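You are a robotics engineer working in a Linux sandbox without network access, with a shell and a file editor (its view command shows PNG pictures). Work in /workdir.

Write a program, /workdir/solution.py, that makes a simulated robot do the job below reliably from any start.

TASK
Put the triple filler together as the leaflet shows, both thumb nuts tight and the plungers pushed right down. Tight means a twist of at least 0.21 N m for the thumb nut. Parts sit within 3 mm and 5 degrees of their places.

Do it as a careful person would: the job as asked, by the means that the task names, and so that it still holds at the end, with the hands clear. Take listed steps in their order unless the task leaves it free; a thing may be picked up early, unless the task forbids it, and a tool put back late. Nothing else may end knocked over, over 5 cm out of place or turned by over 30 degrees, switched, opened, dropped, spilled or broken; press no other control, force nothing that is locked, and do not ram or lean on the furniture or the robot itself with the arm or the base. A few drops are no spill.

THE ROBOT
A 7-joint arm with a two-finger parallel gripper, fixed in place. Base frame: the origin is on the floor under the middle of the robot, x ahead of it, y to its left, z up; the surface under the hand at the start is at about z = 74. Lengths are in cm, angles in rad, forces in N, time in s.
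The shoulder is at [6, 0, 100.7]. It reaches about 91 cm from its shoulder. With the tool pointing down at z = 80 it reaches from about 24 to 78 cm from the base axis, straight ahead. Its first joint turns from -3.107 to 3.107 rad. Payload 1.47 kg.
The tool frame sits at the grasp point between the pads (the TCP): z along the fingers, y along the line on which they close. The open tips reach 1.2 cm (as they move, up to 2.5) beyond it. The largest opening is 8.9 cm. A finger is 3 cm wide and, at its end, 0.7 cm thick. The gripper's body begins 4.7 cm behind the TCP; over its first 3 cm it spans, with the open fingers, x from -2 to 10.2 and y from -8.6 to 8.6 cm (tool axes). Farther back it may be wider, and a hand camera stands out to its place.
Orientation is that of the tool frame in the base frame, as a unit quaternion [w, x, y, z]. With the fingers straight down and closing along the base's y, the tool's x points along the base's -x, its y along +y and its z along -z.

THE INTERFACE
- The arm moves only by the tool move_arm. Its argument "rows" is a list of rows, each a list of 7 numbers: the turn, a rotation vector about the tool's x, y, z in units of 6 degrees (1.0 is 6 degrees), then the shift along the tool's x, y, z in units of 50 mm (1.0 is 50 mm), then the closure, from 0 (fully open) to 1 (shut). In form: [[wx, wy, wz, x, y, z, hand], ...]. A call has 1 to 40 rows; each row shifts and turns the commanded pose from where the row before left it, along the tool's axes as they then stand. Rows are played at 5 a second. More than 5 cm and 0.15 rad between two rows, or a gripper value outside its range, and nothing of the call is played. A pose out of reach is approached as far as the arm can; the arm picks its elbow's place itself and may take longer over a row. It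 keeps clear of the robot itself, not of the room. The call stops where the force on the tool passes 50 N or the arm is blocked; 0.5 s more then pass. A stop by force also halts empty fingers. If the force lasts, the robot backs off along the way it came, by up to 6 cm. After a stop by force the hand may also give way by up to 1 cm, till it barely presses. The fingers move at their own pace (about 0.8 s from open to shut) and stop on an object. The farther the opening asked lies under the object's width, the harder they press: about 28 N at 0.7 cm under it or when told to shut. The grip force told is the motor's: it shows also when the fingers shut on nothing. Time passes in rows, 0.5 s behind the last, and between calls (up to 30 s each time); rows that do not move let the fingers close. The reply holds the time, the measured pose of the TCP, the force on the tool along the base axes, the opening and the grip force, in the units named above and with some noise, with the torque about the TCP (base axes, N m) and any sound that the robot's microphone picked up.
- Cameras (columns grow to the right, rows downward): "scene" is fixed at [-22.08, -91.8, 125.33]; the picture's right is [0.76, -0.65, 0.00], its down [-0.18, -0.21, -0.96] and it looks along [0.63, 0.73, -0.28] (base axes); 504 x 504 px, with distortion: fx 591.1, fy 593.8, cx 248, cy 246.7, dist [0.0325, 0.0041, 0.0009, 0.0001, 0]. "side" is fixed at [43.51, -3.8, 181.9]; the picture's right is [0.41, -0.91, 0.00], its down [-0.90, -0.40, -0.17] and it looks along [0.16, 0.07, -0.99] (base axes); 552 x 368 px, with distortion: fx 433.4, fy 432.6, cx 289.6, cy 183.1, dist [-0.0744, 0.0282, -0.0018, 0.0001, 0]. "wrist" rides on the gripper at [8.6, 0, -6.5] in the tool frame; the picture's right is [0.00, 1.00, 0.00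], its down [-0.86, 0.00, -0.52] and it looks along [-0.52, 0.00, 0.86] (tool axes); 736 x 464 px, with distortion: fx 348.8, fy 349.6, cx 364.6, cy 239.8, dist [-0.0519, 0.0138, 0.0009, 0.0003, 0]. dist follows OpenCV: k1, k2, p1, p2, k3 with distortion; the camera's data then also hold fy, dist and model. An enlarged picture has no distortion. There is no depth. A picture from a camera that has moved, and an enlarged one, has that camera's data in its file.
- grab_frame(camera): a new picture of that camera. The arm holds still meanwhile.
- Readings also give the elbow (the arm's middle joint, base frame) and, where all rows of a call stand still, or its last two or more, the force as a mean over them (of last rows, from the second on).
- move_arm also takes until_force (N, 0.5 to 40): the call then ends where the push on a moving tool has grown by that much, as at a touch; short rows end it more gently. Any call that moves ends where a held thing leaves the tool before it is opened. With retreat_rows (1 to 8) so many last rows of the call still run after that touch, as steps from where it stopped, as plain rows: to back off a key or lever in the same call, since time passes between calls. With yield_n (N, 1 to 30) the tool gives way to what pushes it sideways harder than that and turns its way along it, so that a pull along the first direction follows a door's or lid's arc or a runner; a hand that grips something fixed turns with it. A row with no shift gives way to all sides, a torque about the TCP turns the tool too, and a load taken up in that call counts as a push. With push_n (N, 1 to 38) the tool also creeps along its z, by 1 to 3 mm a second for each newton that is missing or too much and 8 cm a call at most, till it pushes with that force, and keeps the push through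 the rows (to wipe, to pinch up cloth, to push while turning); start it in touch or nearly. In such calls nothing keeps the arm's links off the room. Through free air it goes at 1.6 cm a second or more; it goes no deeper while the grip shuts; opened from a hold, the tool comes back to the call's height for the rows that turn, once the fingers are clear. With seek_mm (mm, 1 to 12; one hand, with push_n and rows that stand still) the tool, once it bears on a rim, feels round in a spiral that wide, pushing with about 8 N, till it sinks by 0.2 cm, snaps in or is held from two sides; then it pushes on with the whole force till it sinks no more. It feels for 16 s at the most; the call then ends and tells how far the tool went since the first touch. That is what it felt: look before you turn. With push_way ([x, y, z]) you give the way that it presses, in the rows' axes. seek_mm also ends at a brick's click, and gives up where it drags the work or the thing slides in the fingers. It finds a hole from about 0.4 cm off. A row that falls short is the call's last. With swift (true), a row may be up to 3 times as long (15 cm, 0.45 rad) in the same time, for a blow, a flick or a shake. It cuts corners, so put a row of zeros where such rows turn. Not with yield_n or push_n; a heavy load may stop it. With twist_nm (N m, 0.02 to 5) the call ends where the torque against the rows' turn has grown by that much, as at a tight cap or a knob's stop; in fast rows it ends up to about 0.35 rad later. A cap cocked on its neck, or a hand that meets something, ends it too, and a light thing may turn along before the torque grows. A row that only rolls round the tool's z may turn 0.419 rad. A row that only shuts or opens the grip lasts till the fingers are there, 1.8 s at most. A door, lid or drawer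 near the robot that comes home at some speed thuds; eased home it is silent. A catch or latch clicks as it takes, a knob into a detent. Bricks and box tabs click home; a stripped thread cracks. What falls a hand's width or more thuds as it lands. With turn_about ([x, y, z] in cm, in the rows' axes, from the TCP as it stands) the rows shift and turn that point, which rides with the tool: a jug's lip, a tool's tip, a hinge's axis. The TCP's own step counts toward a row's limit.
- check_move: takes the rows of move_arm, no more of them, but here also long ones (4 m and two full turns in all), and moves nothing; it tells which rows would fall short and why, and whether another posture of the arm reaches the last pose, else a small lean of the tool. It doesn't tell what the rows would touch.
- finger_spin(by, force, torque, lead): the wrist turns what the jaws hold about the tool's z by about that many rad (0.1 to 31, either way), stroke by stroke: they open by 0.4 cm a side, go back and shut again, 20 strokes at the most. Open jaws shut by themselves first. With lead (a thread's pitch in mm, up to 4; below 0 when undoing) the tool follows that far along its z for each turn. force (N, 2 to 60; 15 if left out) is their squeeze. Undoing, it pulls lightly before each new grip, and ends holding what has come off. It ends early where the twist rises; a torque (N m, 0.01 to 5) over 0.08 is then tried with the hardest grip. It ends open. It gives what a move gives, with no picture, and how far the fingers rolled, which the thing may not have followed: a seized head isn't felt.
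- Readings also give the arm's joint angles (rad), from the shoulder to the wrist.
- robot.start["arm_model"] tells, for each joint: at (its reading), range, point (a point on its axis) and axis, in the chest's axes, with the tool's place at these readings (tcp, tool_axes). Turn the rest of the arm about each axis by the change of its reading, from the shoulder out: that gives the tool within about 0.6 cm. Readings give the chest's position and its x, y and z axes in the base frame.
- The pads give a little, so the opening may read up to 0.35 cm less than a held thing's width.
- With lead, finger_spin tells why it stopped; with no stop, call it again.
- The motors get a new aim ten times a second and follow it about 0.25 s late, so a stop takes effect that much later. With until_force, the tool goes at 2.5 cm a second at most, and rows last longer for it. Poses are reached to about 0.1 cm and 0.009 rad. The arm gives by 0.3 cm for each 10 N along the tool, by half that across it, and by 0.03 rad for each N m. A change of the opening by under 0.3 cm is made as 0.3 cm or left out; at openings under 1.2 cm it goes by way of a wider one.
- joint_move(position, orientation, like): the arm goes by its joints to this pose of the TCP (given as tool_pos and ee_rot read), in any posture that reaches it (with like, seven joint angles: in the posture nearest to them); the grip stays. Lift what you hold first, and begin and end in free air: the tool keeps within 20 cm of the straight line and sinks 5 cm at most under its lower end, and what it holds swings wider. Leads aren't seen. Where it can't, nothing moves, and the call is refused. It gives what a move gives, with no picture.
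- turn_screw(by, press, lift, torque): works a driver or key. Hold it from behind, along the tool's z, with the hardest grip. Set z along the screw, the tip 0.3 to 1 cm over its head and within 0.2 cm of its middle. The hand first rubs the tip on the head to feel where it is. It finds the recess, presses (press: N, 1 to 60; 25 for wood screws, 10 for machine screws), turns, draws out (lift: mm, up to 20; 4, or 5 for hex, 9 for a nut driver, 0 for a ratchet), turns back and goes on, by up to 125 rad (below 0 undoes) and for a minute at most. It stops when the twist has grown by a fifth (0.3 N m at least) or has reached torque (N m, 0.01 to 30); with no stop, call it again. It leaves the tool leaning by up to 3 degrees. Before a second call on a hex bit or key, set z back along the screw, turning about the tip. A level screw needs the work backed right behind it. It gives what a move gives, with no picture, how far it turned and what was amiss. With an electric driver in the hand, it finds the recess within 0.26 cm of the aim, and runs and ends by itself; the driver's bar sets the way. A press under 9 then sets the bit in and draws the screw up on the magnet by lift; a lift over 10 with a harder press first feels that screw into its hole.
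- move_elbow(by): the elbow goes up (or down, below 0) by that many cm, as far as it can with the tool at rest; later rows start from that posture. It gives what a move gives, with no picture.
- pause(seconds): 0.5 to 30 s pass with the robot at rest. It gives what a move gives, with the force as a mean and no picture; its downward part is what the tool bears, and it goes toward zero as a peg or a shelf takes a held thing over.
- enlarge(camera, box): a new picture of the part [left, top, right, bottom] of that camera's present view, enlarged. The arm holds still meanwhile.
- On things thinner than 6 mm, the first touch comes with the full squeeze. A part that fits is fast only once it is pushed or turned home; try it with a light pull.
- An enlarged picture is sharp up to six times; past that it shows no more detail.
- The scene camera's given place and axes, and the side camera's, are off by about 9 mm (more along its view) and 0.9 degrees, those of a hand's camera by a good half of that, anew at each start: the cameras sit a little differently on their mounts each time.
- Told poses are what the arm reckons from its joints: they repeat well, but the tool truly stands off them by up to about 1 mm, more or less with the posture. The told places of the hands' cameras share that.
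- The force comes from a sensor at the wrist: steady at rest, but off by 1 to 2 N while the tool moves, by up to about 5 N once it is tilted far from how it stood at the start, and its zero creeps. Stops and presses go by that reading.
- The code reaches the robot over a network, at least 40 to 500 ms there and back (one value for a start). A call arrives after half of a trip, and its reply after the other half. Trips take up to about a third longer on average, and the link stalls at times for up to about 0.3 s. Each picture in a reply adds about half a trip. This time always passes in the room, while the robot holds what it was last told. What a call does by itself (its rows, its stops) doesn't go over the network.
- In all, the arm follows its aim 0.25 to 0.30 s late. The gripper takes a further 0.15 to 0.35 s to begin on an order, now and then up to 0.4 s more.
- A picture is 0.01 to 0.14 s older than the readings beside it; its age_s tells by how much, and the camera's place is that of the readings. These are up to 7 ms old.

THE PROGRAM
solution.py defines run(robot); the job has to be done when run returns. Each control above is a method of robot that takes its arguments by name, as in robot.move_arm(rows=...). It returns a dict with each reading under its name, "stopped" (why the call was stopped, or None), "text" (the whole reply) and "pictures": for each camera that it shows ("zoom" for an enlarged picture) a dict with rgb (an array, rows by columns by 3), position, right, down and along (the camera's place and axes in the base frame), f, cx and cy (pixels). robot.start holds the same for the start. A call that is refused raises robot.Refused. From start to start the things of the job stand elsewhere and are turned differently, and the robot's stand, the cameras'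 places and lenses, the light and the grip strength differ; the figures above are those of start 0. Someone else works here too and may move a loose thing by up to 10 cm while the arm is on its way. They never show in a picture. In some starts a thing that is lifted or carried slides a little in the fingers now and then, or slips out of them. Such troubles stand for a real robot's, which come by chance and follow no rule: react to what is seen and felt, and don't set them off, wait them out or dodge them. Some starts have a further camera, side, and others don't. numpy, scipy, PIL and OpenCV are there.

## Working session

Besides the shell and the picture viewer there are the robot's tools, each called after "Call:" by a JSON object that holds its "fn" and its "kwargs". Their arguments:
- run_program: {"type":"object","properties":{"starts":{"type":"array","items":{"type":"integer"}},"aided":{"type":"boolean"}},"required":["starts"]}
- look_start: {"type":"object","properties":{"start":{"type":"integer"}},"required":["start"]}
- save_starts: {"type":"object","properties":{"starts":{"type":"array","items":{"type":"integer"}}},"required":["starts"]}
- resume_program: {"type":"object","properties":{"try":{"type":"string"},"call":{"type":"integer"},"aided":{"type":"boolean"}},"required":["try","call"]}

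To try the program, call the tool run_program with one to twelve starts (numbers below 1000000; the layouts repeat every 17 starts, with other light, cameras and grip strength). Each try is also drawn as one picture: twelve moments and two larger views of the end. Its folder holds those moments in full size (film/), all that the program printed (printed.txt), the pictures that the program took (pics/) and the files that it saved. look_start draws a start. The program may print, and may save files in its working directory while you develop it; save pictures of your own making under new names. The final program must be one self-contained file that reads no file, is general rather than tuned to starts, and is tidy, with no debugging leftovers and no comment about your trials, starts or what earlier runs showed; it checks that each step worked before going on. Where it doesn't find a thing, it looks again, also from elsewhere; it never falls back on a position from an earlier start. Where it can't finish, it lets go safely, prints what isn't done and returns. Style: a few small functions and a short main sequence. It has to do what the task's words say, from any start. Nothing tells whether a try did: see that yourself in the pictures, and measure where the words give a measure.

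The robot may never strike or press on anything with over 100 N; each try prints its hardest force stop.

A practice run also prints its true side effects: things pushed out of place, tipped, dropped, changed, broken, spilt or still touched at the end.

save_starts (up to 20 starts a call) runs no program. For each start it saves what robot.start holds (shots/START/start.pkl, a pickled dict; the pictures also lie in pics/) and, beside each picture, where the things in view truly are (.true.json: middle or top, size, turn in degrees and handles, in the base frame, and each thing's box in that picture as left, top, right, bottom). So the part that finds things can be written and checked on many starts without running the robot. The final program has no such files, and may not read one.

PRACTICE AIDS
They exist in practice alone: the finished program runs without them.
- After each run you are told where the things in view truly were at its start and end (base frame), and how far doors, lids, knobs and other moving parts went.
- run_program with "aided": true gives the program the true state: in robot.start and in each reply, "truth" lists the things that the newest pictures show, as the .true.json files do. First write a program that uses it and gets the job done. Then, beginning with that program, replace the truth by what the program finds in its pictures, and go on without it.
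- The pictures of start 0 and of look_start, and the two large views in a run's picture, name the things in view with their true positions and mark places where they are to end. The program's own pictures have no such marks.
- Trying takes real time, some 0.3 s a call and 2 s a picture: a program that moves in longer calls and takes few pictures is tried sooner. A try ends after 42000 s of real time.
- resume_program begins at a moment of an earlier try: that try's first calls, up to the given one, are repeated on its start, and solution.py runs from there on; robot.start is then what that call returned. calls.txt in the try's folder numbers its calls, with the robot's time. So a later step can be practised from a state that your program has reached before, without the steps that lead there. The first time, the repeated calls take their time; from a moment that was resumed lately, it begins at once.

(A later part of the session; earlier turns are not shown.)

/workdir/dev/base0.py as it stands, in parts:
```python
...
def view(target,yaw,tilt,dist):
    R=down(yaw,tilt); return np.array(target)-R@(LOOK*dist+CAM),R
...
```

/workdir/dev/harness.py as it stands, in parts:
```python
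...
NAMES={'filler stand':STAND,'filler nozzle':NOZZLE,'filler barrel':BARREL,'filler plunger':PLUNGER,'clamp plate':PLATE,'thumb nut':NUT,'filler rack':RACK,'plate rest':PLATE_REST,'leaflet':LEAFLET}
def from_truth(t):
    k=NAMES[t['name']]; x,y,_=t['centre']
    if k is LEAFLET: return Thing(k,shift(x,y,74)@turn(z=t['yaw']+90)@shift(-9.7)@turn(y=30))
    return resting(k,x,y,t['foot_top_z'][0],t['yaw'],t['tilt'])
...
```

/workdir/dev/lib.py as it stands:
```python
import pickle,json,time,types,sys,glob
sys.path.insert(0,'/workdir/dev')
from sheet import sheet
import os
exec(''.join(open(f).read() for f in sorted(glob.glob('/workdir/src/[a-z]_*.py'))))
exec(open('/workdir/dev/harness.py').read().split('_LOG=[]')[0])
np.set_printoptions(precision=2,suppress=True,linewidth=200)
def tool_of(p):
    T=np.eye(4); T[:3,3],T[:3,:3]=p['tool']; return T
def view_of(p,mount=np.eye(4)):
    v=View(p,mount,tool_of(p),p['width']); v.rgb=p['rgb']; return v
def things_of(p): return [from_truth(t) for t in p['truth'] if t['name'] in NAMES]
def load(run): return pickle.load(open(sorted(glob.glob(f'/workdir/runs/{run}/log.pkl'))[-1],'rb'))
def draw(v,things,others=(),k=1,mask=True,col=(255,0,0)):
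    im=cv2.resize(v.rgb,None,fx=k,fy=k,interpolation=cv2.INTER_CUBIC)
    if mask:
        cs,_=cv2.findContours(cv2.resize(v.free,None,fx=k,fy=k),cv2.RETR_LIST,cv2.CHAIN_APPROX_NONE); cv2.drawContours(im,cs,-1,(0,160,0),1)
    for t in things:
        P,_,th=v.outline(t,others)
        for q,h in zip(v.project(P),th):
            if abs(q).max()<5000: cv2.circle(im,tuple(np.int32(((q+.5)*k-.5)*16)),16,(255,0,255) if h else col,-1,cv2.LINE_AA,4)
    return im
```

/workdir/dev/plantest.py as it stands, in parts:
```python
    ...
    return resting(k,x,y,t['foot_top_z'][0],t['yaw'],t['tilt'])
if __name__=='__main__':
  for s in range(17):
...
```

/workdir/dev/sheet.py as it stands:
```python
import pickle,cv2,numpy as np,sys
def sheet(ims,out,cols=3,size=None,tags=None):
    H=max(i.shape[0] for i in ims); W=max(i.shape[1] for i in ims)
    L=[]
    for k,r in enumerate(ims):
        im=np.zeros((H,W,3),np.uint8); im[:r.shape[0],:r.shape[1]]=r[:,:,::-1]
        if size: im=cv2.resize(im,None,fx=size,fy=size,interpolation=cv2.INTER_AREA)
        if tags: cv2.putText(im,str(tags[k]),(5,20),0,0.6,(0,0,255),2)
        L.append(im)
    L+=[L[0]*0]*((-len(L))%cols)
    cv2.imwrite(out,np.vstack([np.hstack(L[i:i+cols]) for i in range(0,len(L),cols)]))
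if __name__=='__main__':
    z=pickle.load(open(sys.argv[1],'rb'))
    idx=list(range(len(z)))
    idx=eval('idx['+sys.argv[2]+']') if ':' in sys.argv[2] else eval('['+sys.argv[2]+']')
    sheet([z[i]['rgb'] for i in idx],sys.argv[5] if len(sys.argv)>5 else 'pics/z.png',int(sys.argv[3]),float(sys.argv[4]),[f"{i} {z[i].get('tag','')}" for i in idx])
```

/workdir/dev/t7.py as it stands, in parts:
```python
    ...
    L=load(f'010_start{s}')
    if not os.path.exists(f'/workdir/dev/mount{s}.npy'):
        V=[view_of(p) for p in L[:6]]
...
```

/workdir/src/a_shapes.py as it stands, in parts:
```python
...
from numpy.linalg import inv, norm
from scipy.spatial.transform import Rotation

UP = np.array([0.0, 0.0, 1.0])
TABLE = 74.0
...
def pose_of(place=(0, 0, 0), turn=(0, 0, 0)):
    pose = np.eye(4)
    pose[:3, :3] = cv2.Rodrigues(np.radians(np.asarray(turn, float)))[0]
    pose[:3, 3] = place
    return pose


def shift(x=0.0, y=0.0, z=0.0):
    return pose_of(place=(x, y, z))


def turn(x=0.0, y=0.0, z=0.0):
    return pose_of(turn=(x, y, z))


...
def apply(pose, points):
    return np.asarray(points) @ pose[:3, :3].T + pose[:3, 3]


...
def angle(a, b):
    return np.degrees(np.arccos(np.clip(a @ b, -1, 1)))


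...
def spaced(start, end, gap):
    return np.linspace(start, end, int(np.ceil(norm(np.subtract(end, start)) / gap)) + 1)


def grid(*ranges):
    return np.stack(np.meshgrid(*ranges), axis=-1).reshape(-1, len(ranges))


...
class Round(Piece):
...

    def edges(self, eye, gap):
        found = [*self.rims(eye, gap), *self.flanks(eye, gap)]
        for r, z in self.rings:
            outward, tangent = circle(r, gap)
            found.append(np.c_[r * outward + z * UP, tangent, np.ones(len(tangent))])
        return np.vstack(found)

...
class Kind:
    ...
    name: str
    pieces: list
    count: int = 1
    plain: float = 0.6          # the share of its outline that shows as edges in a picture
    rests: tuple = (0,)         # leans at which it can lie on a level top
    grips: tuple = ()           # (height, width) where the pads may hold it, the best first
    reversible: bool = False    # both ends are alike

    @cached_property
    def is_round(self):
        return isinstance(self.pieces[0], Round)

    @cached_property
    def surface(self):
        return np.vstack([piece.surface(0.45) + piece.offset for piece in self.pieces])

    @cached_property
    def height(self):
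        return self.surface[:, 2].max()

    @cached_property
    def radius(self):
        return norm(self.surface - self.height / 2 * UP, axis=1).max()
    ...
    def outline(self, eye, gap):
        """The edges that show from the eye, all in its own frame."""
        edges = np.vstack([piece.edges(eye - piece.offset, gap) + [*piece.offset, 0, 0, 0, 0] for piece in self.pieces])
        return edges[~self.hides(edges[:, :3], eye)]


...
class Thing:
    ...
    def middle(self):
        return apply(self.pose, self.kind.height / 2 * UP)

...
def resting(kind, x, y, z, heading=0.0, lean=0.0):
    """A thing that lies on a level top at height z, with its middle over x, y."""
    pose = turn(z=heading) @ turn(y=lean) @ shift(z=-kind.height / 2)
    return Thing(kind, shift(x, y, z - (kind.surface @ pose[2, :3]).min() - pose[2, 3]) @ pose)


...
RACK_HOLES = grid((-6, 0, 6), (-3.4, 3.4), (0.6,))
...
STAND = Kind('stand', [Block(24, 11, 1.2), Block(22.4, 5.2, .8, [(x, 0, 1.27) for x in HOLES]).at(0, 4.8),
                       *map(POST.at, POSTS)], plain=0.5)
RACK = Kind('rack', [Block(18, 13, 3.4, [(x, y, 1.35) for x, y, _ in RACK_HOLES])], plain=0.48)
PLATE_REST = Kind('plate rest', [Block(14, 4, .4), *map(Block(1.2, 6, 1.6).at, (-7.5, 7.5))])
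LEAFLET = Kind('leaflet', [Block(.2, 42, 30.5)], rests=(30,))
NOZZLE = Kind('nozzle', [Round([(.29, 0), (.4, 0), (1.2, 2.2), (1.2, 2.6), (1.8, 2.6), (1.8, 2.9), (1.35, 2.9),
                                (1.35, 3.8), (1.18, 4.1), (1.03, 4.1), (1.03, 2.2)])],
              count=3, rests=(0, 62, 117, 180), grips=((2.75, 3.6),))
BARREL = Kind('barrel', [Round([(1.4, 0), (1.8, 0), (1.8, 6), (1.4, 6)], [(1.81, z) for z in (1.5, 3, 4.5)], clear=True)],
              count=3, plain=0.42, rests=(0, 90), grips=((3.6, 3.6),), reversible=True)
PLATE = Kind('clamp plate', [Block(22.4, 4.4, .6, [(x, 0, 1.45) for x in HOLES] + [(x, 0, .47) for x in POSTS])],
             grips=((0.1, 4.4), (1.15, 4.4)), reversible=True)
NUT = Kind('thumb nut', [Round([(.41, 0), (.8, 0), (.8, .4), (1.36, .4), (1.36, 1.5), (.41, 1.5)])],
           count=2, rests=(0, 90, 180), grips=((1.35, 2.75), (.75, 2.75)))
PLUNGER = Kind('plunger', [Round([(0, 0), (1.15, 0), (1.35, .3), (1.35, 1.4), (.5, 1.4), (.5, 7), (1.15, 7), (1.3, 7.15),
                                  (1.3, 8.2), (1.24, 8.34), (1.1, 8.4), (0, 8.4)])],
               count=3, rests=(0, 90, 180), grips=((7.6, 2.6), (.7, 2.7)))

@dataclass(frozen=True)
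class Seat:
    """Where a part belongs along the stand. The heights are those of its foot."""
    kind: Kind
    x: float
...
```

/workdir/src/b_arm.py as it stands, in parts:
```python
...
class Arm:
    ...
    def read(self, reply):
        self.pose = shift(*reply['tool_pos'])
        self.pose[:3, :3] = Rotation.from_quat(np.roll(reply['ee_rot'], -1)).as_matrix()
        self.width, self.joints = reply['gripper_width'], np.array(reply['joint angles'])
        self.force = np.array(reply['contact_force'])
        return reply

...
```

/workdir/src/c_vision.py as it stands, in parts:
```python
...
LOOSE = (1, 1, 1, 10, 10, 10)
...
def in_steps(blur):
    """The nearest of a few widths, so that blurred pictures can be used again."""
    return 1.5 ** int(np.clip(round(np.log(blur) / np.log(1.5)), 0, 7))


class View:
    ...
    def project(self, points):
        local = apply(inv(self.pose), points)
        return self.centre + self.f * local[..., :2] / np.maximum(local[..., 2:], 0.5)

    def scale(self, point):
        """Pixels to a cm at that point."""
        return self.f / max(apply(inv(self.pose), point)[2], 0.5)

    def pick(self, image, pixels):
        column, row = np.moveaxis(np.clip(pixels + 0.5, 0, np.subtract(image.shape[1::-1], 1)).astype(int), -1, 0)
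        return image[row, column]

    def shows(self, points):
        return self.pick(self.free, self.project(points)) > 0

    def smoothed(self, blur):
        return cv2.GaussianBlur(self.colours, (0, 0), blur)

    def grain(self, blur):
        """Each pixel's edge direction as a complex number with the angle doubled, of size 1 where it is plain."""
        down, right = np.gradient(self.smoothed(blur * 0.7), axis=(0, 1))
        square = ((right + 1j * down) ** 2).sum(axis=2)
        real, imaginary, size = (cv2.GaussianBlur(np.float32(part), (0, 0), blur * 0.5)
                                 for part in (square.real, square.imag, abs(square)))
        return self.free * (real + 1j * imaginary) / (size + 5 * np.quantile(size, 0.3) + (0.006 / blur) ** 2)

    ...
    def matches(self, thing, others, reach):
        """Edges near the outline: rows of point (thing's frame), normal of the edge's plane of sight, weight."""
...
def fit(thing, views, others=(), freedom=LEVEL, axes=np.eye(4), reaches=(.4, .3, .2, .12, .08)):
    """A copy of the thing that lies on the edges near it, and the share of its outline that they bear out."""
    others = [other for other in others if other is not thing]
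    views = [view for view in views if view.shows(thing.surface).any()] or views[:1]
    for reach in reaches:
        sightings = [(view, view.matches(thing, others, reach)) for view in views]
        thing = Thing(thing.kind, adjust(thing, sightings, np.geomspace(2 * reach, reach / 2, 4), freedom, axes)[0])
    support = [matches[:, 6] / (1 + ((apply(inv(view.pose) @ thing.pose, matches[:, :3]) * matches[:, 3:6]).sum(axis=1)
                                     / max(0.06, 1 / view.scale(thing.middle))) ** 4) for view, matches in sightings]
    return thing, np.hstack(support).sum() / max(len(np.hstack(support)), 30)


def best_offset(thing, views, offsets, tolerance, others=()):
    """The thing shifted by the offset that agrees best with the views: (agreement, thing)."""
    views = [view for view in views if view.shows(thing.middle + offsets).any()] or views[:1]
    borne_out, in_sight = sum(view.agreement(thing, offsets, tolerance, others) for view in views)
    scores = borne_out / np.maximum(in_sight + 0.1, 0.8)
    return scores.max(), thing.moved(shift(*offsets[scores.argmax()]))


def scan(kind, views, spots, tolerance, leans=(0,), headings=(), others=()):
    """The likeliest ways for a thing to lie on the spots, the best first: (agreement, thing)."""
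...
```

View /workdir/pics/z.png

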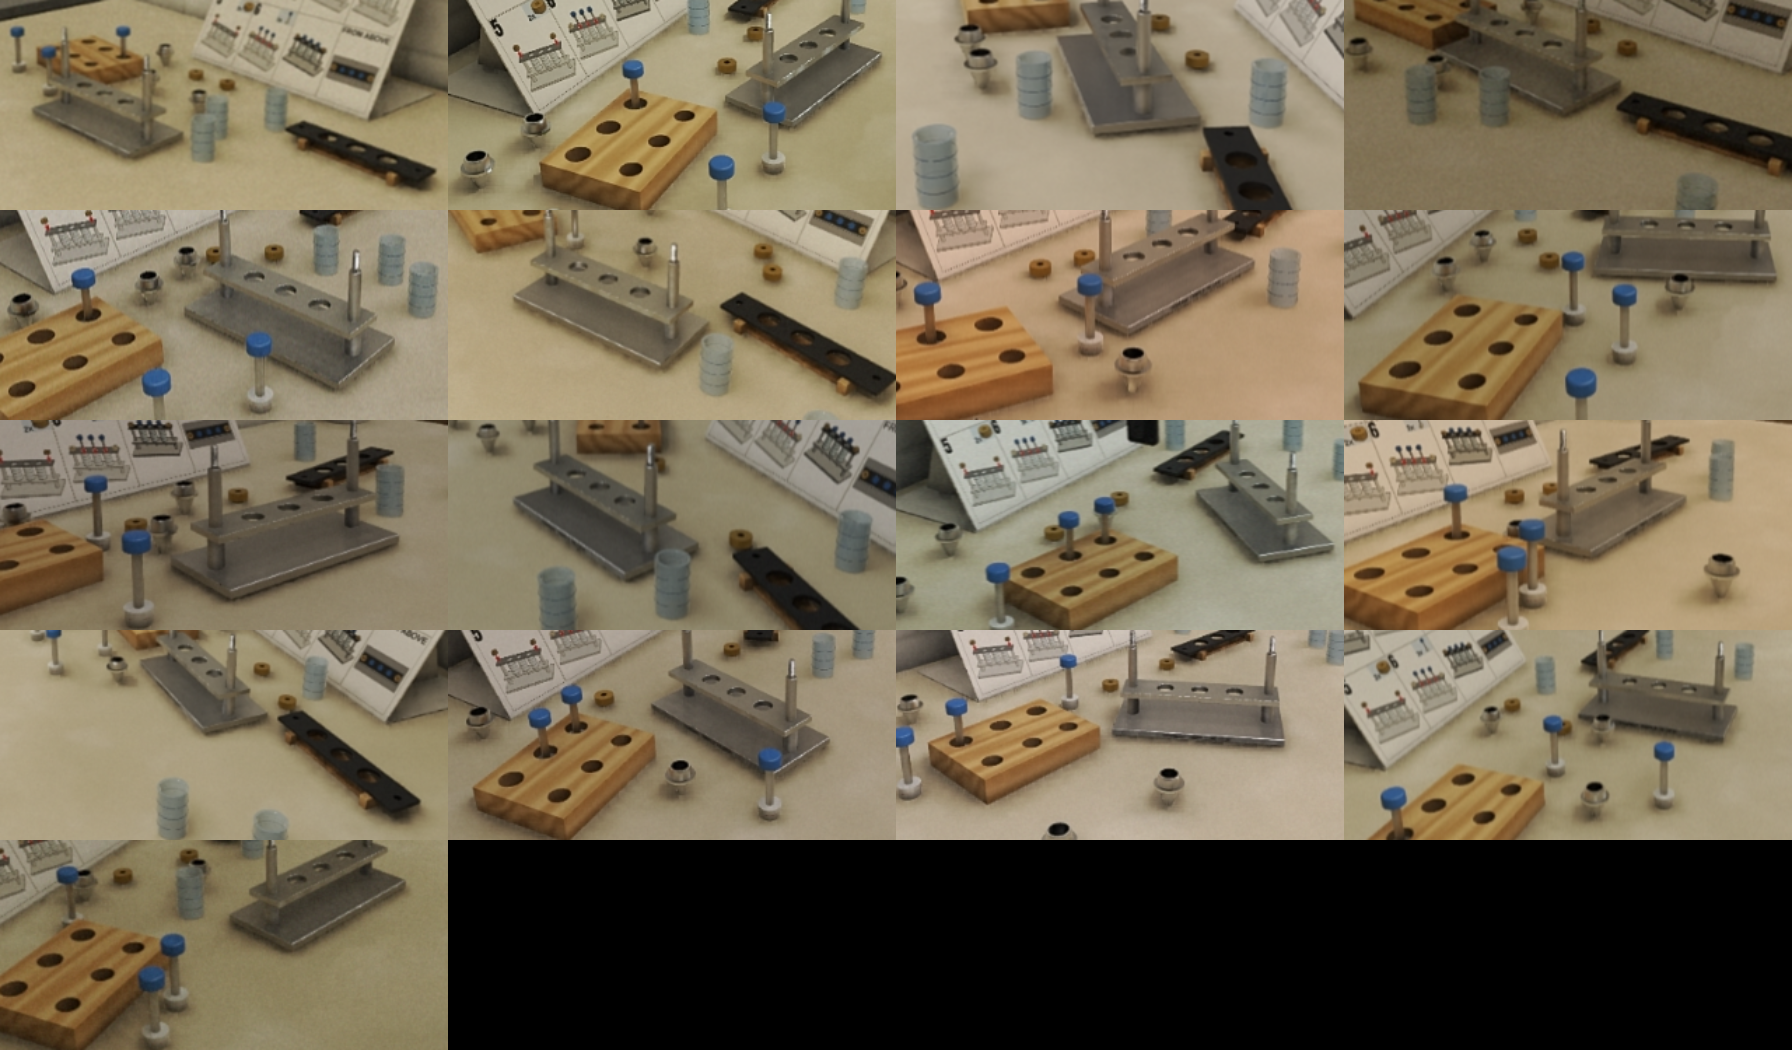

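```bash
cd /workdir && python3 - <<'E'
v=open('src/c_vision.py').read()
v=v.replace("max(len(np.hstack(support)), 30)","max(len(np.hstack(support)), len(views[0].outline(thing)[0]) / 2)")
open('src/c_vision.py','w').write(v)
E
cat > src/e_scene.py <<'E'
# ---------------------------------------------------------------- finding things

SURE, LIKELY = 0.75, 0.55       # likeness: the share of an outline that edges bear out, over what is usual
LOOKOUTS = np.array([(52, 26, 120), (56, 0, 120), (52, -26, 120)])


def best_first(pairs):
    return sorted(pairs, key=lambda pair: -pair[0])


def blue_end_up(plunger, views):
    """The plunger, turned end for end if that puts its cap where the pictures are bluer."""
    ends = apply(plunger.pose, np.outer((0.7, 7.7), UP))
    redness = sum((view.pick(view.smoothed(2), view.project(ends))[:, 1] for view in views if view.shows(ends).all()),
                  np.zeros(2))
    return plunger if redness[1] <= redness[0] else Thing(PLUNGER, plunger.pose @ shift(z=PLUNGER.height) @ turn(y=180))


def settled(thing, views, others):
    """The thing fitted as it rests on a level top, or askew if that fits clearly better: (likeness, thing)."""
    kind, others = thing.kind, [other for other in others if other is not thing]
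    if kind is PLUNGER:
        thing = blue_end_up(thing, views)
    level, support = fit(thing, views, others, reaches=(.4, .25, .15, .08) if kind.is_round else (1, .6, .3, .15, .08))
    if kind.grips and support > 0.3 * kind.plain:
        askew, better = fit(level, views, others, LOOSE)
        if better > 1.15 * support and askew.surface[:, 2].min() > TABLE - 0.2:
            level, support = askew, better / 1.15
    return support / kind.plain, level


def tumbled(thing, views, others):
    """The best match among tilted copies of a thing, for one that is propped on another: (likeness, thing)."""
    half = np.ptp(thing.kind.surface, axis=0) / 2
    tilts = grid(range(-3, 4), range(-3, 4), [0]) * 35 / [norm(half[1:]), norm(half[::2]), 1]
    around = grid(spaced(-1.2, 1.2, 0.3), spaced(-1.2, 1.2, 0.3), spaced(-1, 2, 0.3))
    copies = [Thing(thing.kind, thing.pose @ pose_of(half[2] * UP, tilt) @ shift(z=-half[2])) for tilt in tilts]
    return settled(best_first(best_offset(tilted, views, around, 0.3) for tilted in copies)[0][1], views, others)


def candidates(kind, views, spots, others, leans=(0,), headings=()):
    """Things of the kind that may lie on the spots beside the others: (likeness, thing), the best first."""
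    picked = []
    for agreement, thing in scan(kind, views, spots, kind.tolerance, leans, headings):
        if len(picked) < (10 if kind.is_round else 3) and agreement > 0.2 and not any(map(thing.overlaps, others)):
            if sum(norm(thing.middle - other.middle) < 2 for other in picked) < min(len(leans), 3):
                picked.append(thing)
    return best_first(settled(thing, views, others) for thing in picked)


def table_spots(kind, things=(), near=24):
    """Spots on the table that the things leave bare."""
    spots = grid(spaced(near, 104, kind.tolerance), spaced(-68, 68, kind.tolerance), [TABLE])
    for thing in things:
        spots = spots[KDTree(thing.surface[:, :2]).query(spots[:, :2], distance_upper_bound=0.6)[0] > 0.6]
    return spots


def top_spots(kind, things):
    """Spots on the flat tops of the things."""
    return np.vstack([apply(thing.pose, piece.top(kind.tolerance) + piece.offset) for thing in things if thing.lean < 2
                      for piece in thing.kind.pieces if isinstance(piece, Block)])


class Scene:
    """What is known of the table: the stand, the heights of the parts seated on it, and the loose things."""

    def __init__(self, stand):
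        self.stand, self.seated, self.loose = stand, {}, []

    @property
    def things(self):
        return [self.stand, *self.loose]

    def all_of(self, kind):
        return [thing for thing in self.loose if thing.kind is kind]

    def lacks(self, kind):
        return sum(each.kind is kind for each in [*self.loose, *self.seated]) < kind.count

    def admit(self, found, least):
        for likeness, thing in best_first(found):
            if likeness > least and self.lacks(thing.kind) and not any(map(thing.overlaps, self.things)):
                self.loose.append(thing)

    def search_upright(self, kind, views, _):
        if kind is LEAFLET:
            return candidates(kind, views, table_spots(kind, near=76), (), kind.rests, range(-16, 17, 2))
        if kind is PLATE_REST:
            hidden = [resting(kind, *plate.middle[:2], TABLE, plate.heading) for plate in self.all_of(PLATE)
                      if abs(plate.middle[2] - TABLE - 1.9) < 0.2]
            if hidden:
                return [(1, hidden[0])]
        spots = table_spots(kind, self.things) + PLATE_REST.height * UP * (kind is PLATE)
        racked = [Thing(kind, rack.pose @ shift(*hole)) for rack in self.all_of(RACK) for hole in RACK_HOLES if kind is PLUNGER]
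        return candidates(kind, views, spots, self.things) + [settled(thing, views, self.things) for thing in racked]

    def search_fallen(self, kind, views, _):
        return candidates(kind, views, table_spots(kind, self.things), self.things, kind.rests)

    def search_tops(self, kind, views, _):
        return candidates(kind, views, top_spots(kind, self.things), self.things, kind.rests)

    def search_propped(self, kind, views, found):
        vague = [thing for _, thing in best_first(found) if thing.kind is kind and not any(map(thing.overlaps, self.things))]
        return [tumbled(thing, views, self.things) for thing in vague[:4]]

    def take_stock(self, views):
        """Checks that the loose things are where they were, and searches ever more widely for those that aren't."""
        found = [settled(thing, views, self.things) for thing in self.loose]
        self.loose = []
        self.admit(found, SURE)
        searches = [*product([self.search_upright], (RACK, LEAFLET, *PARTS, PLATE_REST)),
                    *product([self.search_fallen, self.search_tops, self.search_propped], PARTS)]
        for search, kind in searches:
            if self.lacks(kind):
                found += search(kind, views, found)
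                self.admit(found, SURE)
        self.admit(found, LIKELY)
        self.found = found
E
python3 - <<'E'
s=open('/workdir/src/a_shapes.py').read()
s=s.replace("from scipy.spatial.transform","from scipy.spatial import KDTree\nfrom scipy.spatial.transform")
s=s.replace('''    def edges(self, eye, gap):
        corners =''','''    def top(self, gap):
        return grid(*(spaced(a, b, gap) for a, b in zip(self.low[:2], self.high)), self.high[2:])

    def edges(self, eye, gap):
        corners =''')
s=s.replace('''    @cached_property
    def surface(self):''','''    @cached_property
    def tolerance(self):
        """The step of a search for it."""
        return 0.3 if self.is_round else 0.7

    @cached_property
    def surface(self):''')
s=s.replace('''

@dataclass(frozen=True)
class Seat:''','''PARTS = (PLATE, PLUNGER, BARREL, NOZZLE, NUT)


@dataclass(frozen=True)
class Seat:''')
open('/workdir/src/a_shapes.py','w').write(s)
E
cat > dev/t10.py <<'E'
from lib import *
def report(sc,TT):
    out=[]; q={id(t):l for l,t in sc.found}; used=set()
    for u in TT:
        k=NAMES[u['name']]
        if k in (STAND,LEAFLET): continue
        m=sorted(sc.all_of(k),key=lambda t:norm(t.middle-u['centre']))
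        if m and norm(m[0].middle-u['centre'])<1.2:
            t=m[0]; used.add(id(t)); d=norm(t.middle-u['centre']); e=abs(t.lean-u['tilt']); e=min(e,abs(180-t.lean-u['tilt'])) if k.reversible else e
            if d>.2 or e>3 or q[id(t)]<.8: out.append('%s %d>%d d%.1f q%.2f'%(k.name[-5:],u['tilt'],t.lean,d,q[id(t)]))
        else: out.append('MISS %s %s t%d (%.2f)'%(k.name,np.round(u['centre']),u['tilt'],max([l for l,t in sc.found if t.kind is k and norm(t.middle-u['centre'])<1.2]+[0])))
    out+=['%s %s %s l%d q%.2f'%('FALSE'*(t.kind is not LEAFLET),t.kind.name,t.middle.round(),t.lean,q[id(t)]) for t in sc.loose if id(t) not in used]
    return '; '.join(out)
if __name__=='__main__':
  for s in eval(sys.argv[1]):
    L=load(f'0[01][09]_start{s}'); M,pose=np.load(f'/workdir/dev/mount{s}.npy'); sc=Scene(Thing(STAND,pose))
    for P,W in [(L[:3],L[:3])]+[([p for i,p in enumerate(L[-15:]) if i%5],L[-15::5])]*(s>16):
        V=[view_of(p,M) for p in P]; t0=time.time(); sc.stand=settled(sc.stand,V,())[1]
        TT={(t['name'],tuple(np.round(t['centre']))):t for p in W for t in p['truth'] if t['name'] in NAMES}.values()
        sc.take_stock(V); print(s,'%.0fs'%(time.time()-t0),report(sc,TT),flush=True)
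E
cd dev; export OMP_NUM_THREADS=1 OPENBLAS_NUM_THREADS=1; time (python3 t10.py 17,25,20 >/tmp/a 2>&1 & python3 t10.py 22,28,32 >/tmp/b 2>&1; wait); cat /tmp/a /tmp/b
```

```text
17 14s  leaflet [92.  1. 87.] l29 q1.16
17 70s MISS nozzle [68. 12. 75.] t62 (0.23);  leaflet [93.  1. 87.] l29 q0.94; FALSE nozzle [31. -4. 75.] l69 q0.80
25 13s arrel 0>0 d0.2 q0.78;  leaflet [ 93. -11.  87.] l29 q1.13
25 82s MISS barrel [ 57. -42.  76.] t90 (0.92); unger 90>90 d0.1 q0.79; MISS nozzle [68. -6. 75.] t62 (0.00); arrel 0>0 d0.2 q1.00; unger 90>90 d0.3 q0.82; plate 17>15 d0.3 q0.95; MISS thumb nut [ 61. -18.  75.] t48 (0.45);  leaflet [ 93. -10.  87.] l29 q1.06; FALSE barrel [32. 59. 76.] l90 q1.01; FALSE thumb nut [95. 11. 76.] l83 q0.87
20 14s arrel 0>0 d0.1 q0.78; ozzle 0>0 d0.1 q0.79; arrel 0>0 d0.1 q0.78; arrel 0>0 d0.1 q0.79;  leaflet [93. -2. 87.] l29 q1.20
20 72s MISS nozzle [63.  7. 80.] t85 (0.00); MISS nozzle [63. -2. 79.] t0 (0.00); MISS plunger [63.  2. 84.] t6 (0.49); MISS clamp plate [64. -7. 87.] t73 (0.00); MISS thumb nut [ 59. -11.  75.] t90 (0.42);  leaflet [93. -2. 87.] l29 q1.07; FALSE thumb nut [96. 23. 75.] l79 q0.81
22 37s ozzle 0>0 d0.1 q0.63; MISS barrel [ 79. -25.  77.] t0 (0.53); ozzle 0>0 d0.1 q0.63; arrel 0>0 d0.1 q0.62; arrel 0>0 d0.1 q0.73;  leaflet [92. -2. 87.] l29 q1.16; FALSE barrel [31. 65. 76.] l90 q0.68
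22 74s MISS nozzle [52. -8. 79.] t0 (0.00); MISS barrel [ 83. -15.  76.] t90 (0.00); ozzle 117>114 d0.2 q0.60; MISS nozzle [66. -1. 75.] t62 (0.00);  leaflet [92. -2. 87.] l29 q0.81; FALSE barrel [31. 65. 76.] l90 q0.66; FALSE nozzle [51. -3. 77.] l0 q0.56
28 22s ozzle 0>0 d0.1 q0.79; arrel 0>0 d0.1 q0.75;  leaflet [93.  5. 87.] l29 q1.19
28 74s MISS nozzle [64.  0. 79.] t0 (0.00); MISS barrel [56. -3. 76.] t90 (0.00); MISS plunger [28.  3. 75.] t90 (0.00); unger 90>90 d0.1 q0.79; plate 171>8 d0.1 q0.80; MISS thumb nut [72. -3. 75.] t90 (0.00); MISS thumb nut [72. -0. 75.] t0 (0.00);  leaflet [93.  5. 87.] l29 q1.06; FALSE thumb nut [ 95. -18.  75.] l81 q0.81; FALSE thumb nut [63. 27. 77.] l17 q0.70; FALSE barrel [64. -0. 78.] l0 q0.60; FALSE nozzle [63. -5. 77.] l12 q0.58
32 14s  leaflet [93. -4. 87.] l29 q1.18
32 43s MISS nozzle [ 48. -14.  79.] t0 (0.00); MISS clamp plate [ 55. -20.  75.] t19 (0.00); MISS thumb nut [64.  9. 76.] t133 (0.42);  leaflet [93. -4. 87.] l29 q1.10; FALSE thumb nut [97. 19. 75.] l80 q0.82; FALSE clamp plate [62. 65. 73.] l47 q0.56
real	4m25.525s
user	8m38.885s
sys	0m3.456s
```

```bash
cd /workdir/dev; export OMP_NUM_THREADS=1 OPENBLAS_NUM_THREADS=1; cat > t11.py <<'E'
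from lib import *
s=17
L=load(f'010_start{s}'); M,pose=np.load(f'mount{s}.npy')
V=[view_of(p,M) for i,p in enumerate(L[-15:]) if i%5]
TT={(t['name'],tuple(np.round(t['centre']))):t for p in L[-15::5] for t in p['truth'] if t['name'] in NAMES}.values()
T=[from_truth(t) for t in TT if t['tilt']<6]
F=scan(NOZZLE,V,table_spots(NOZZLE,T),.3,(62,))
print([('%.2f'%a,t.middle.round()[:2].tolist()) for a,t in F[:200:8]])
G=[(i,a,t) for i,(a,t) in enumerate(F) if norm(t.middle-[68,12,75])<3]
print([(i,'%.2f'%a,t.middle,round(t.heading),'%.2f'%settled(t,V,T)[0]) for i,a,t in G[:4]])
t=settled(G[0][2],V,T)[1]; ims=[]
for v in V:
    if v.shows(t.middle):
        c=v.project(t.middle); f=lambda im,k:cv2.resize(cv2.getRectSubPix(im,(110*k,110*k),tuple(map(float,c*k))),(330,330))
        g=v.grain(in_steps(.3*v.scale(t.middle)/1.5)); hsv=np.uint8(np.dstack([np.angle(g)/np.pi*90+90,np.full(g.shape,255),abs(g)*255]))
        ims+=[f(draw(v,[t],k=3),3),f(cv2.cvtColor(hsv,cv2.COLOR_HSV2RGB),1)]
        print(v.agreement(t,np.zeros((1,3)),.3).T,v.agreement(t,np.zeros((1,3)),.2).T)
sheet(ims,'/workdir/pics/z.png',6)
w=L[-10]['rgb']
for (u,v),p in zip(product((0,356),(0,224)),L[-9:-5]): print(np.median(w[v:v+240,u:u+380].reshape(-1,3),0),np.median(p['rgb'].reshape(-1,3),0))
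E
python3 t11.py & python3 - <<'E'
from lib import *
R={}
for s in (2,6,9,10,12,13,14,16,17,20,22,25,28,32):
    L=load(f'0[01][09]_start{s}'); M,pose=np.load(f'mount{s}.npy')
    for p in L[:3]:
        v=view_of(p,M); tab=np.median(v.colours[v.free>0],0); R.setdefault('table',[]).append(tab)
        for t in things_of(p):
            P=t.middle+.7*(t.surface-t.middle)
            if v.shows(P).all(): R.setdefault(t.kind.name,[]).append(v.pick(v.colours,v.project(P)).mean(0)-tab)
for k,r in R.items(): print(k,len(r),np.mean(r,0),np.std(r,0),np.min(r,0),np.max(r,0))
E
wait
```

```text
table 42 [5.2  0.14 0.03] [0.08 0.04 0.01] [5.03 0.08 0.02] [5.34 0.24 0.06]
stand 28 [-0.25 -0.06 -0.02] [0.13 0.03 0.01] [-0.4  -0.15 -0.04] [ 0.07 -0.02 -0.  ]
nozzle 108 [-0.53 -0.03 -0.01] [0.22 0.03 0.01] [-1.09 -0.08 -0.03] [-0.11  0.09  0.01]
barrel 92 [-0.23 -0.08 -0.  ] [0.04 0.05 0.01] [-0.34 -0.15 -0.02] [-0.13  0.06  0.01]
plunger 96 [-0.43 -0.28 -0.02] [0.11 0.14 0.01] [-0.63 -0.65 -0.05] [-0.29 -0.03  0.  ]
thumb nut 83 [-0.64  0.38  0.06] [0.04 0.04 0.01] [-0.82  0.29  0.03] [-0.57  0.44  0.09]
rack 22 [-0.4   0.23  0.03] [0.02 0.04 0.01] [-0.43  0.12  0.  ] [-0.37  0.26  0.04]
clamp plate 27 [-1.05 -0.04 -0.02] [0.02 0.02 0.01] [-1.1  -0.09 -0.04] [-1.01 -0.01 -0.01]
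plate rest 15 [-0.98  0.03 -0.02] [0.01 0.03 0.01] [-1.   -0.02 -0.04] [-0.96  0.07 -0.01]
[('0.61', [80.0, -27.0]), ('0.49', [80.0, -27.0]), ('0.43', [79.0, -28.0]), ('0.41', [60.0, -11.0]), ('0.40', [73.0, 29.0]), ('0.38', [86.0, 17.0]), ('0.38', [40.0, -51.0]), ('0.37', [93.0, -16.0]), ('0.36', [95.0, 6.0]), ('0.36', [31.0, -3.0]), ('0.35', [69.0, -15.0]), ('0.35', [95.0, 1.0]), ('0.35', [87.0, 19.0]), ('0.34', [68.0, 12.0]), ('0.34', [97.0, 25.0]), ('0.33', [64.0, -11.0]), ('0.33', [69.0, -14.0]), ('0.33', [63.0, 0.0]), ('0.32', [94.0, 0.0]), ('0.32', [98.0, -0.0]), ('0.32', [68.0, -13.0]), ('0.32', [76.0, -27.0]), ('0.31', [94.0, 7.0]), ('0.31', [96.0, 25.0]), ('0.31', [79.0, -28.0])]
[(53, '0.37', array([69.54, 11.98, 75.33]), -144, '0.27'), (81, '0.35', array([69.24, 11.68, 75.33]), -119, '0.23'), (83, '0.35', array([69.84, 10.78, 75.33]), 178, '0.27'), (98, '0.34', array([69.84, 10.48, 75.33]), 165, '0.29')]
[[0.21 1.  ]] [[0.14 1.  ]]
[[0.52 1.  ]] [[0.49 1.  ]]
[[0.41 1.  ]] [[0.38 1.  ]]
[179. 174. 152.] [182. 177. 155.]
[186. 183. 164.] [183. 180. 160.]
[180. 176. 154.] [185. 182. 159.]
[192. 189. 168.] [186. 183. 162.]
```

View /workdir/pics/z.png

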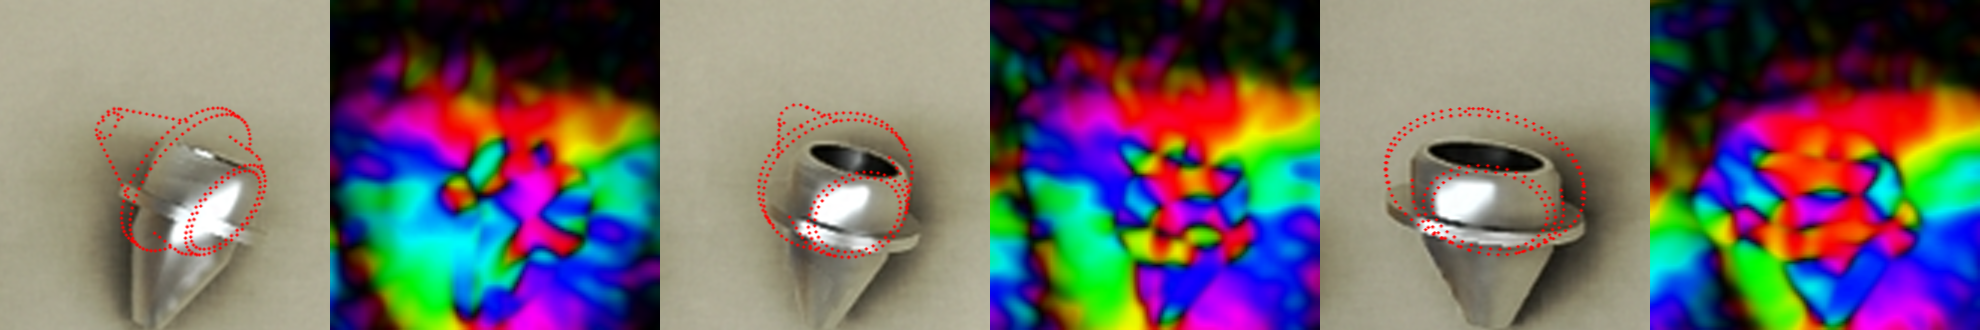

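```bash
cd /workdir && sed -i "s/Block(.2, 42, 30.5)/Block(.35, 42, 30.5)/" src/a_shapes.py; cd dev; export OMP_NUM_THREADS=1 OPENBLAS_NUM_THREADS=1; cat > mkbench.py <<'E'
from lib import *
for s in eval(sys.argv[1]):
    L=load(f'010_start{s}'); M,pose=np.load(f'mount{s}.npy')
    V=[view_of(p,M) for i,p in enumerate(L[-15:]) if i%5]
    TT=list({(t['name'],tuple(np.round(t['centre']))):t for p in L[-15::5] for t in p['truth'] if t['name'] in NAMES}.values())
    T=[from_truth(t) for t in TT]; B=[]
    for t,tt in zip(T,TT):
        O=[o for o in T if o is not t and o.lean<6]; c=tt['centre']
        if t.kind.is_round and tt['tilt']>3:
            z=74 if c[2]<77 else tt['foot_top_z'][0]+.4
            F=scan(t.kind,V,grid(c[0]+np.arange(-2.4,2.5,.2),c[1]+np.arange(-2.4,2.5,.2),[z]),.15,(tt['tilt'],))
            q,u=best_first(settled(f,V,O) for a,f in F[:40:2])[0]
        elif tt['tilt']>3: q,u=tumbled(t,V,O)
        else: q,u=settled(t,V,O)
        B.append((tt['name'],u.pose,q))
        if tt['tilt']>3: print(s,t.kind.name,tt['tilt'],'%.0f q%.2f'%(u.lean,q),u.middle-c,flush=True)
    pickle.dump(B,open(f'bench{s}.pkl','wb'))
E
python3 mkbench.py 17,20,22 > /tmp/a & python3 mkbench.py 25,28,32 >/tmp/b; wait; cat /tmp/a /tmp/b
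python3 - <<'E'
from lib import *
ims=[]
for s,k,c,l in ((25,BARREL,(32,59),90),(22,BARREL,(31,65),90),(17,NOZZLE,(31,-4),62)):
    L=load(f'010_start{s}'); M,pose=np.load(f'mount{s}.npy')
    V=[view_of(p,M) for i,p in enumerate(L[-15:]) if i%5]
    q,t=candidates(k,V,grid(c[0]+np.arange(-1,1,.3),c[1]+np.arange(-1,1,.3),[74]),(),(l,))[0]; print(q)
    ims+=[draw(v,[t]) for v in V if v.shows(t.surface).any()]
sheet(ims,'/workdir/pics/z.png',3,.8)
E
```

```text
17 plunger 90 90 q0.98 [-0.1  -0.02  0.05]
17 plunger 90 90 q0.94 [-0.1  -0.09  0.05]
17 nozzle 62 62 q0.80 [-0.1   0.04  0.03]
17 clamp plate 5 6 q0.89 [-0.01  0.01 -0.04]
17 thumb nut 90 90 q1.04 [-0.09  0.08  0.06]
20 nozzle 85 85 q0.58 [-0.03 -0.03  0.03]
20 plunger 6 7 q0.58 [ 0.2  -0.17 -0.03]
20 clamp plate 73 73 q0.93 [-0.05 -0.06  0.14]
20 thumb nut 90 90 q0.83 [ 0.04 -0.06  0.06]
22 barrel 90 90 q0.62 [-0.06 -0.04  0.  ]
22 plunger 90 90 q0.77 [-0.11  0.    0.05]
22 nozzle 117 115 q0.60 [-0.01 -0.03 -0.19]
22 plunger 90 90 q0.85 [-0.04  0.02  0.05]
22 nozzle 62 62 q0.71 [-0.06  0.    0.03]
22 clamp plate 7 7 q0.98 [-0.02  0.03 -0.04]
22 thumb nut 169 169 q0.96 [-0.11  0.02 -0.  ]
22 thumb nut 90 90 q0.91 [-0.04  0.04 -0.1 ]
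25 nozzle 62 62 q0.93 [-0.08  0.06  0.03]
25 barrel 90 90 q0.92 [-0.11  0.17  0.  ]
25 plunger 90 90 q0.77 [-0.09  0.    0.05]
25 nozzle 62 62 q0.80 [-0.16  0.05  0.03]
25 plunger 90 90 q0.93 [-0.08 -0.09  0.05]
25 clamp plate 17 17 q0.48 [-0.5   0.33  1.66]
25 thumb nut 48 48 q1.04 [-0.07 -0.    0.04]
28 barrel 90 90 q1.00 [-0.02 -0.05  0.  ]
28 plunger 90 90 q0.06 [2.04 1.99 0.05]
28 nozzle 180 180 q0.94 [-0.09 -0.03  0.05]
28 plunger 90 90 q0.79 [-0.11 -0.03  0.05]
28 clamp plate 171 171 q0.83 [-0.06 -0.04  0.  ]
28 thumb nut 90 90 q0.42 [-0.15 -0.01  0.06]
32 clamp plate 19 47 q0.23 [-0.02 -0.45  1.93]
32 thumb nut 133 133 q1.10 [-0.1  -0.04  0.01]
1.000264185521302
0.5641209045698417
0.9118872024902375
```

View /workdir/pics/z.png

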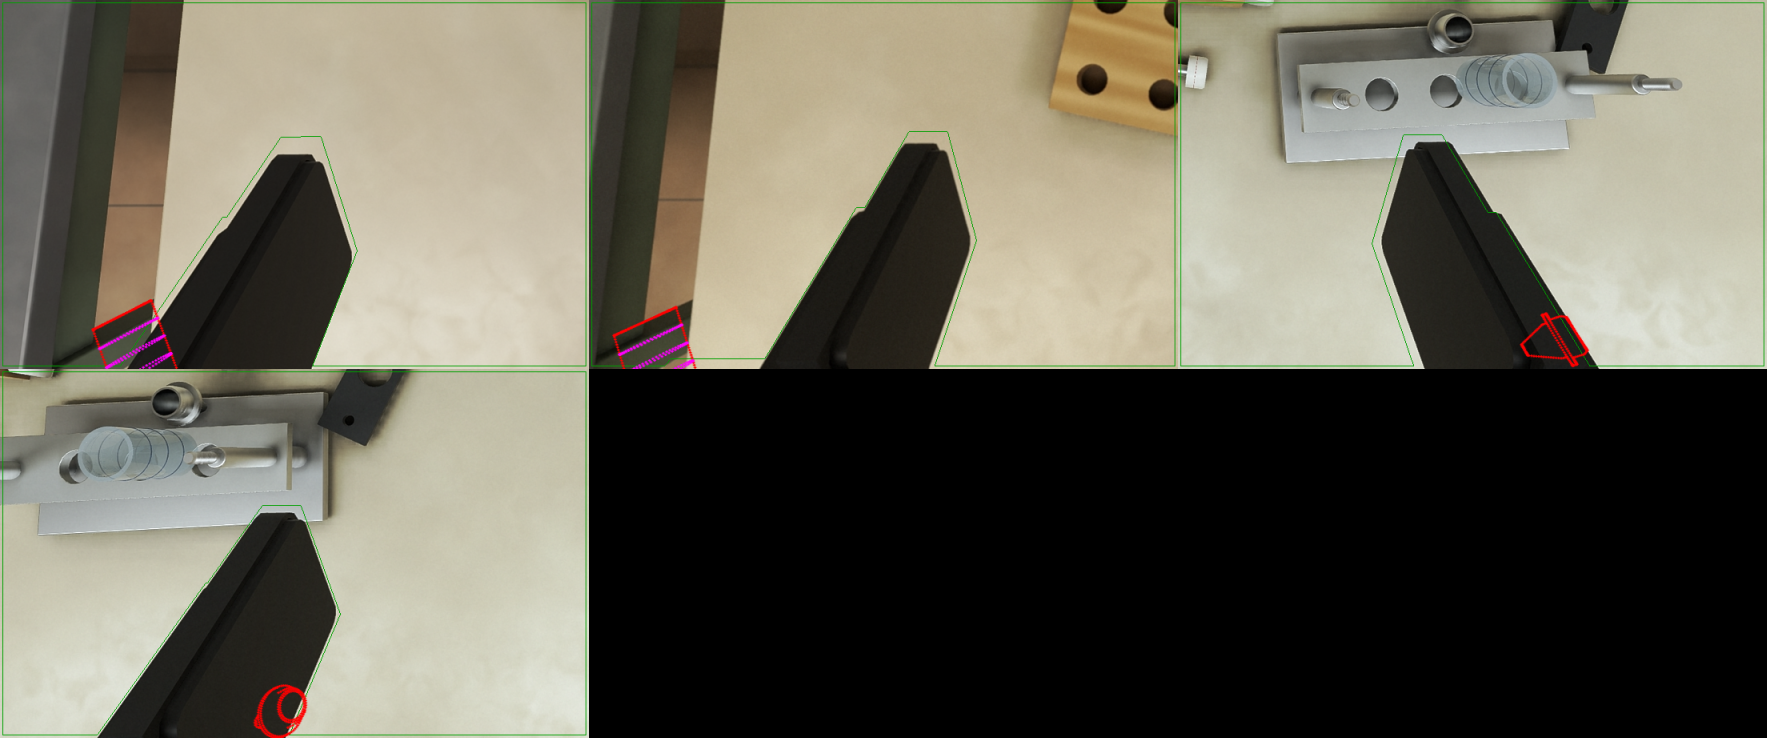

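```bash
cd /workdir/dev; grep -n "return thing, np" ../src/c_vision.py; export OMP_NUM_THREADS=1 OPENBLAS_NUM_THREADS=1; python3 - <<'E'
from lib import *
for s,k,c,l in ((25,BARREL,(32,59),90),(17,NOZZLE,(31,-4),62)):
    L=load(f'010_start{s}'); M,pose=np.load(f'mount{s}.npy')
    V=[view_of(p,M) for i,p in enumerate(L[-15:]) if i%5]
    q,t=candidates(k,V,grid(c[0]+np.arange(-1,1,.3),c[1]+np.arange(-1,1,.3),[74]),(),(l,))[0]
    print(q,[(len(v.outline(t)[0]),len(v.matches(t,(),.08)),v.matches(t,(),.08)[:,6].sum()) for v in V if v.shows(t.surface).any()])
E
```

```text
150:    return thing, np.hstack(support).sum() / max(len(np.hstack(support)), len(views[0].outline(thing)[0]) / 2)
1.000264185521302 [(412, 162, np.float64(87.54179162607761))]
0.9118872024902375 [(249, 87, np.float64(77.85939398407936)), (207, 21, np.float64(1.320386927574873))]
```

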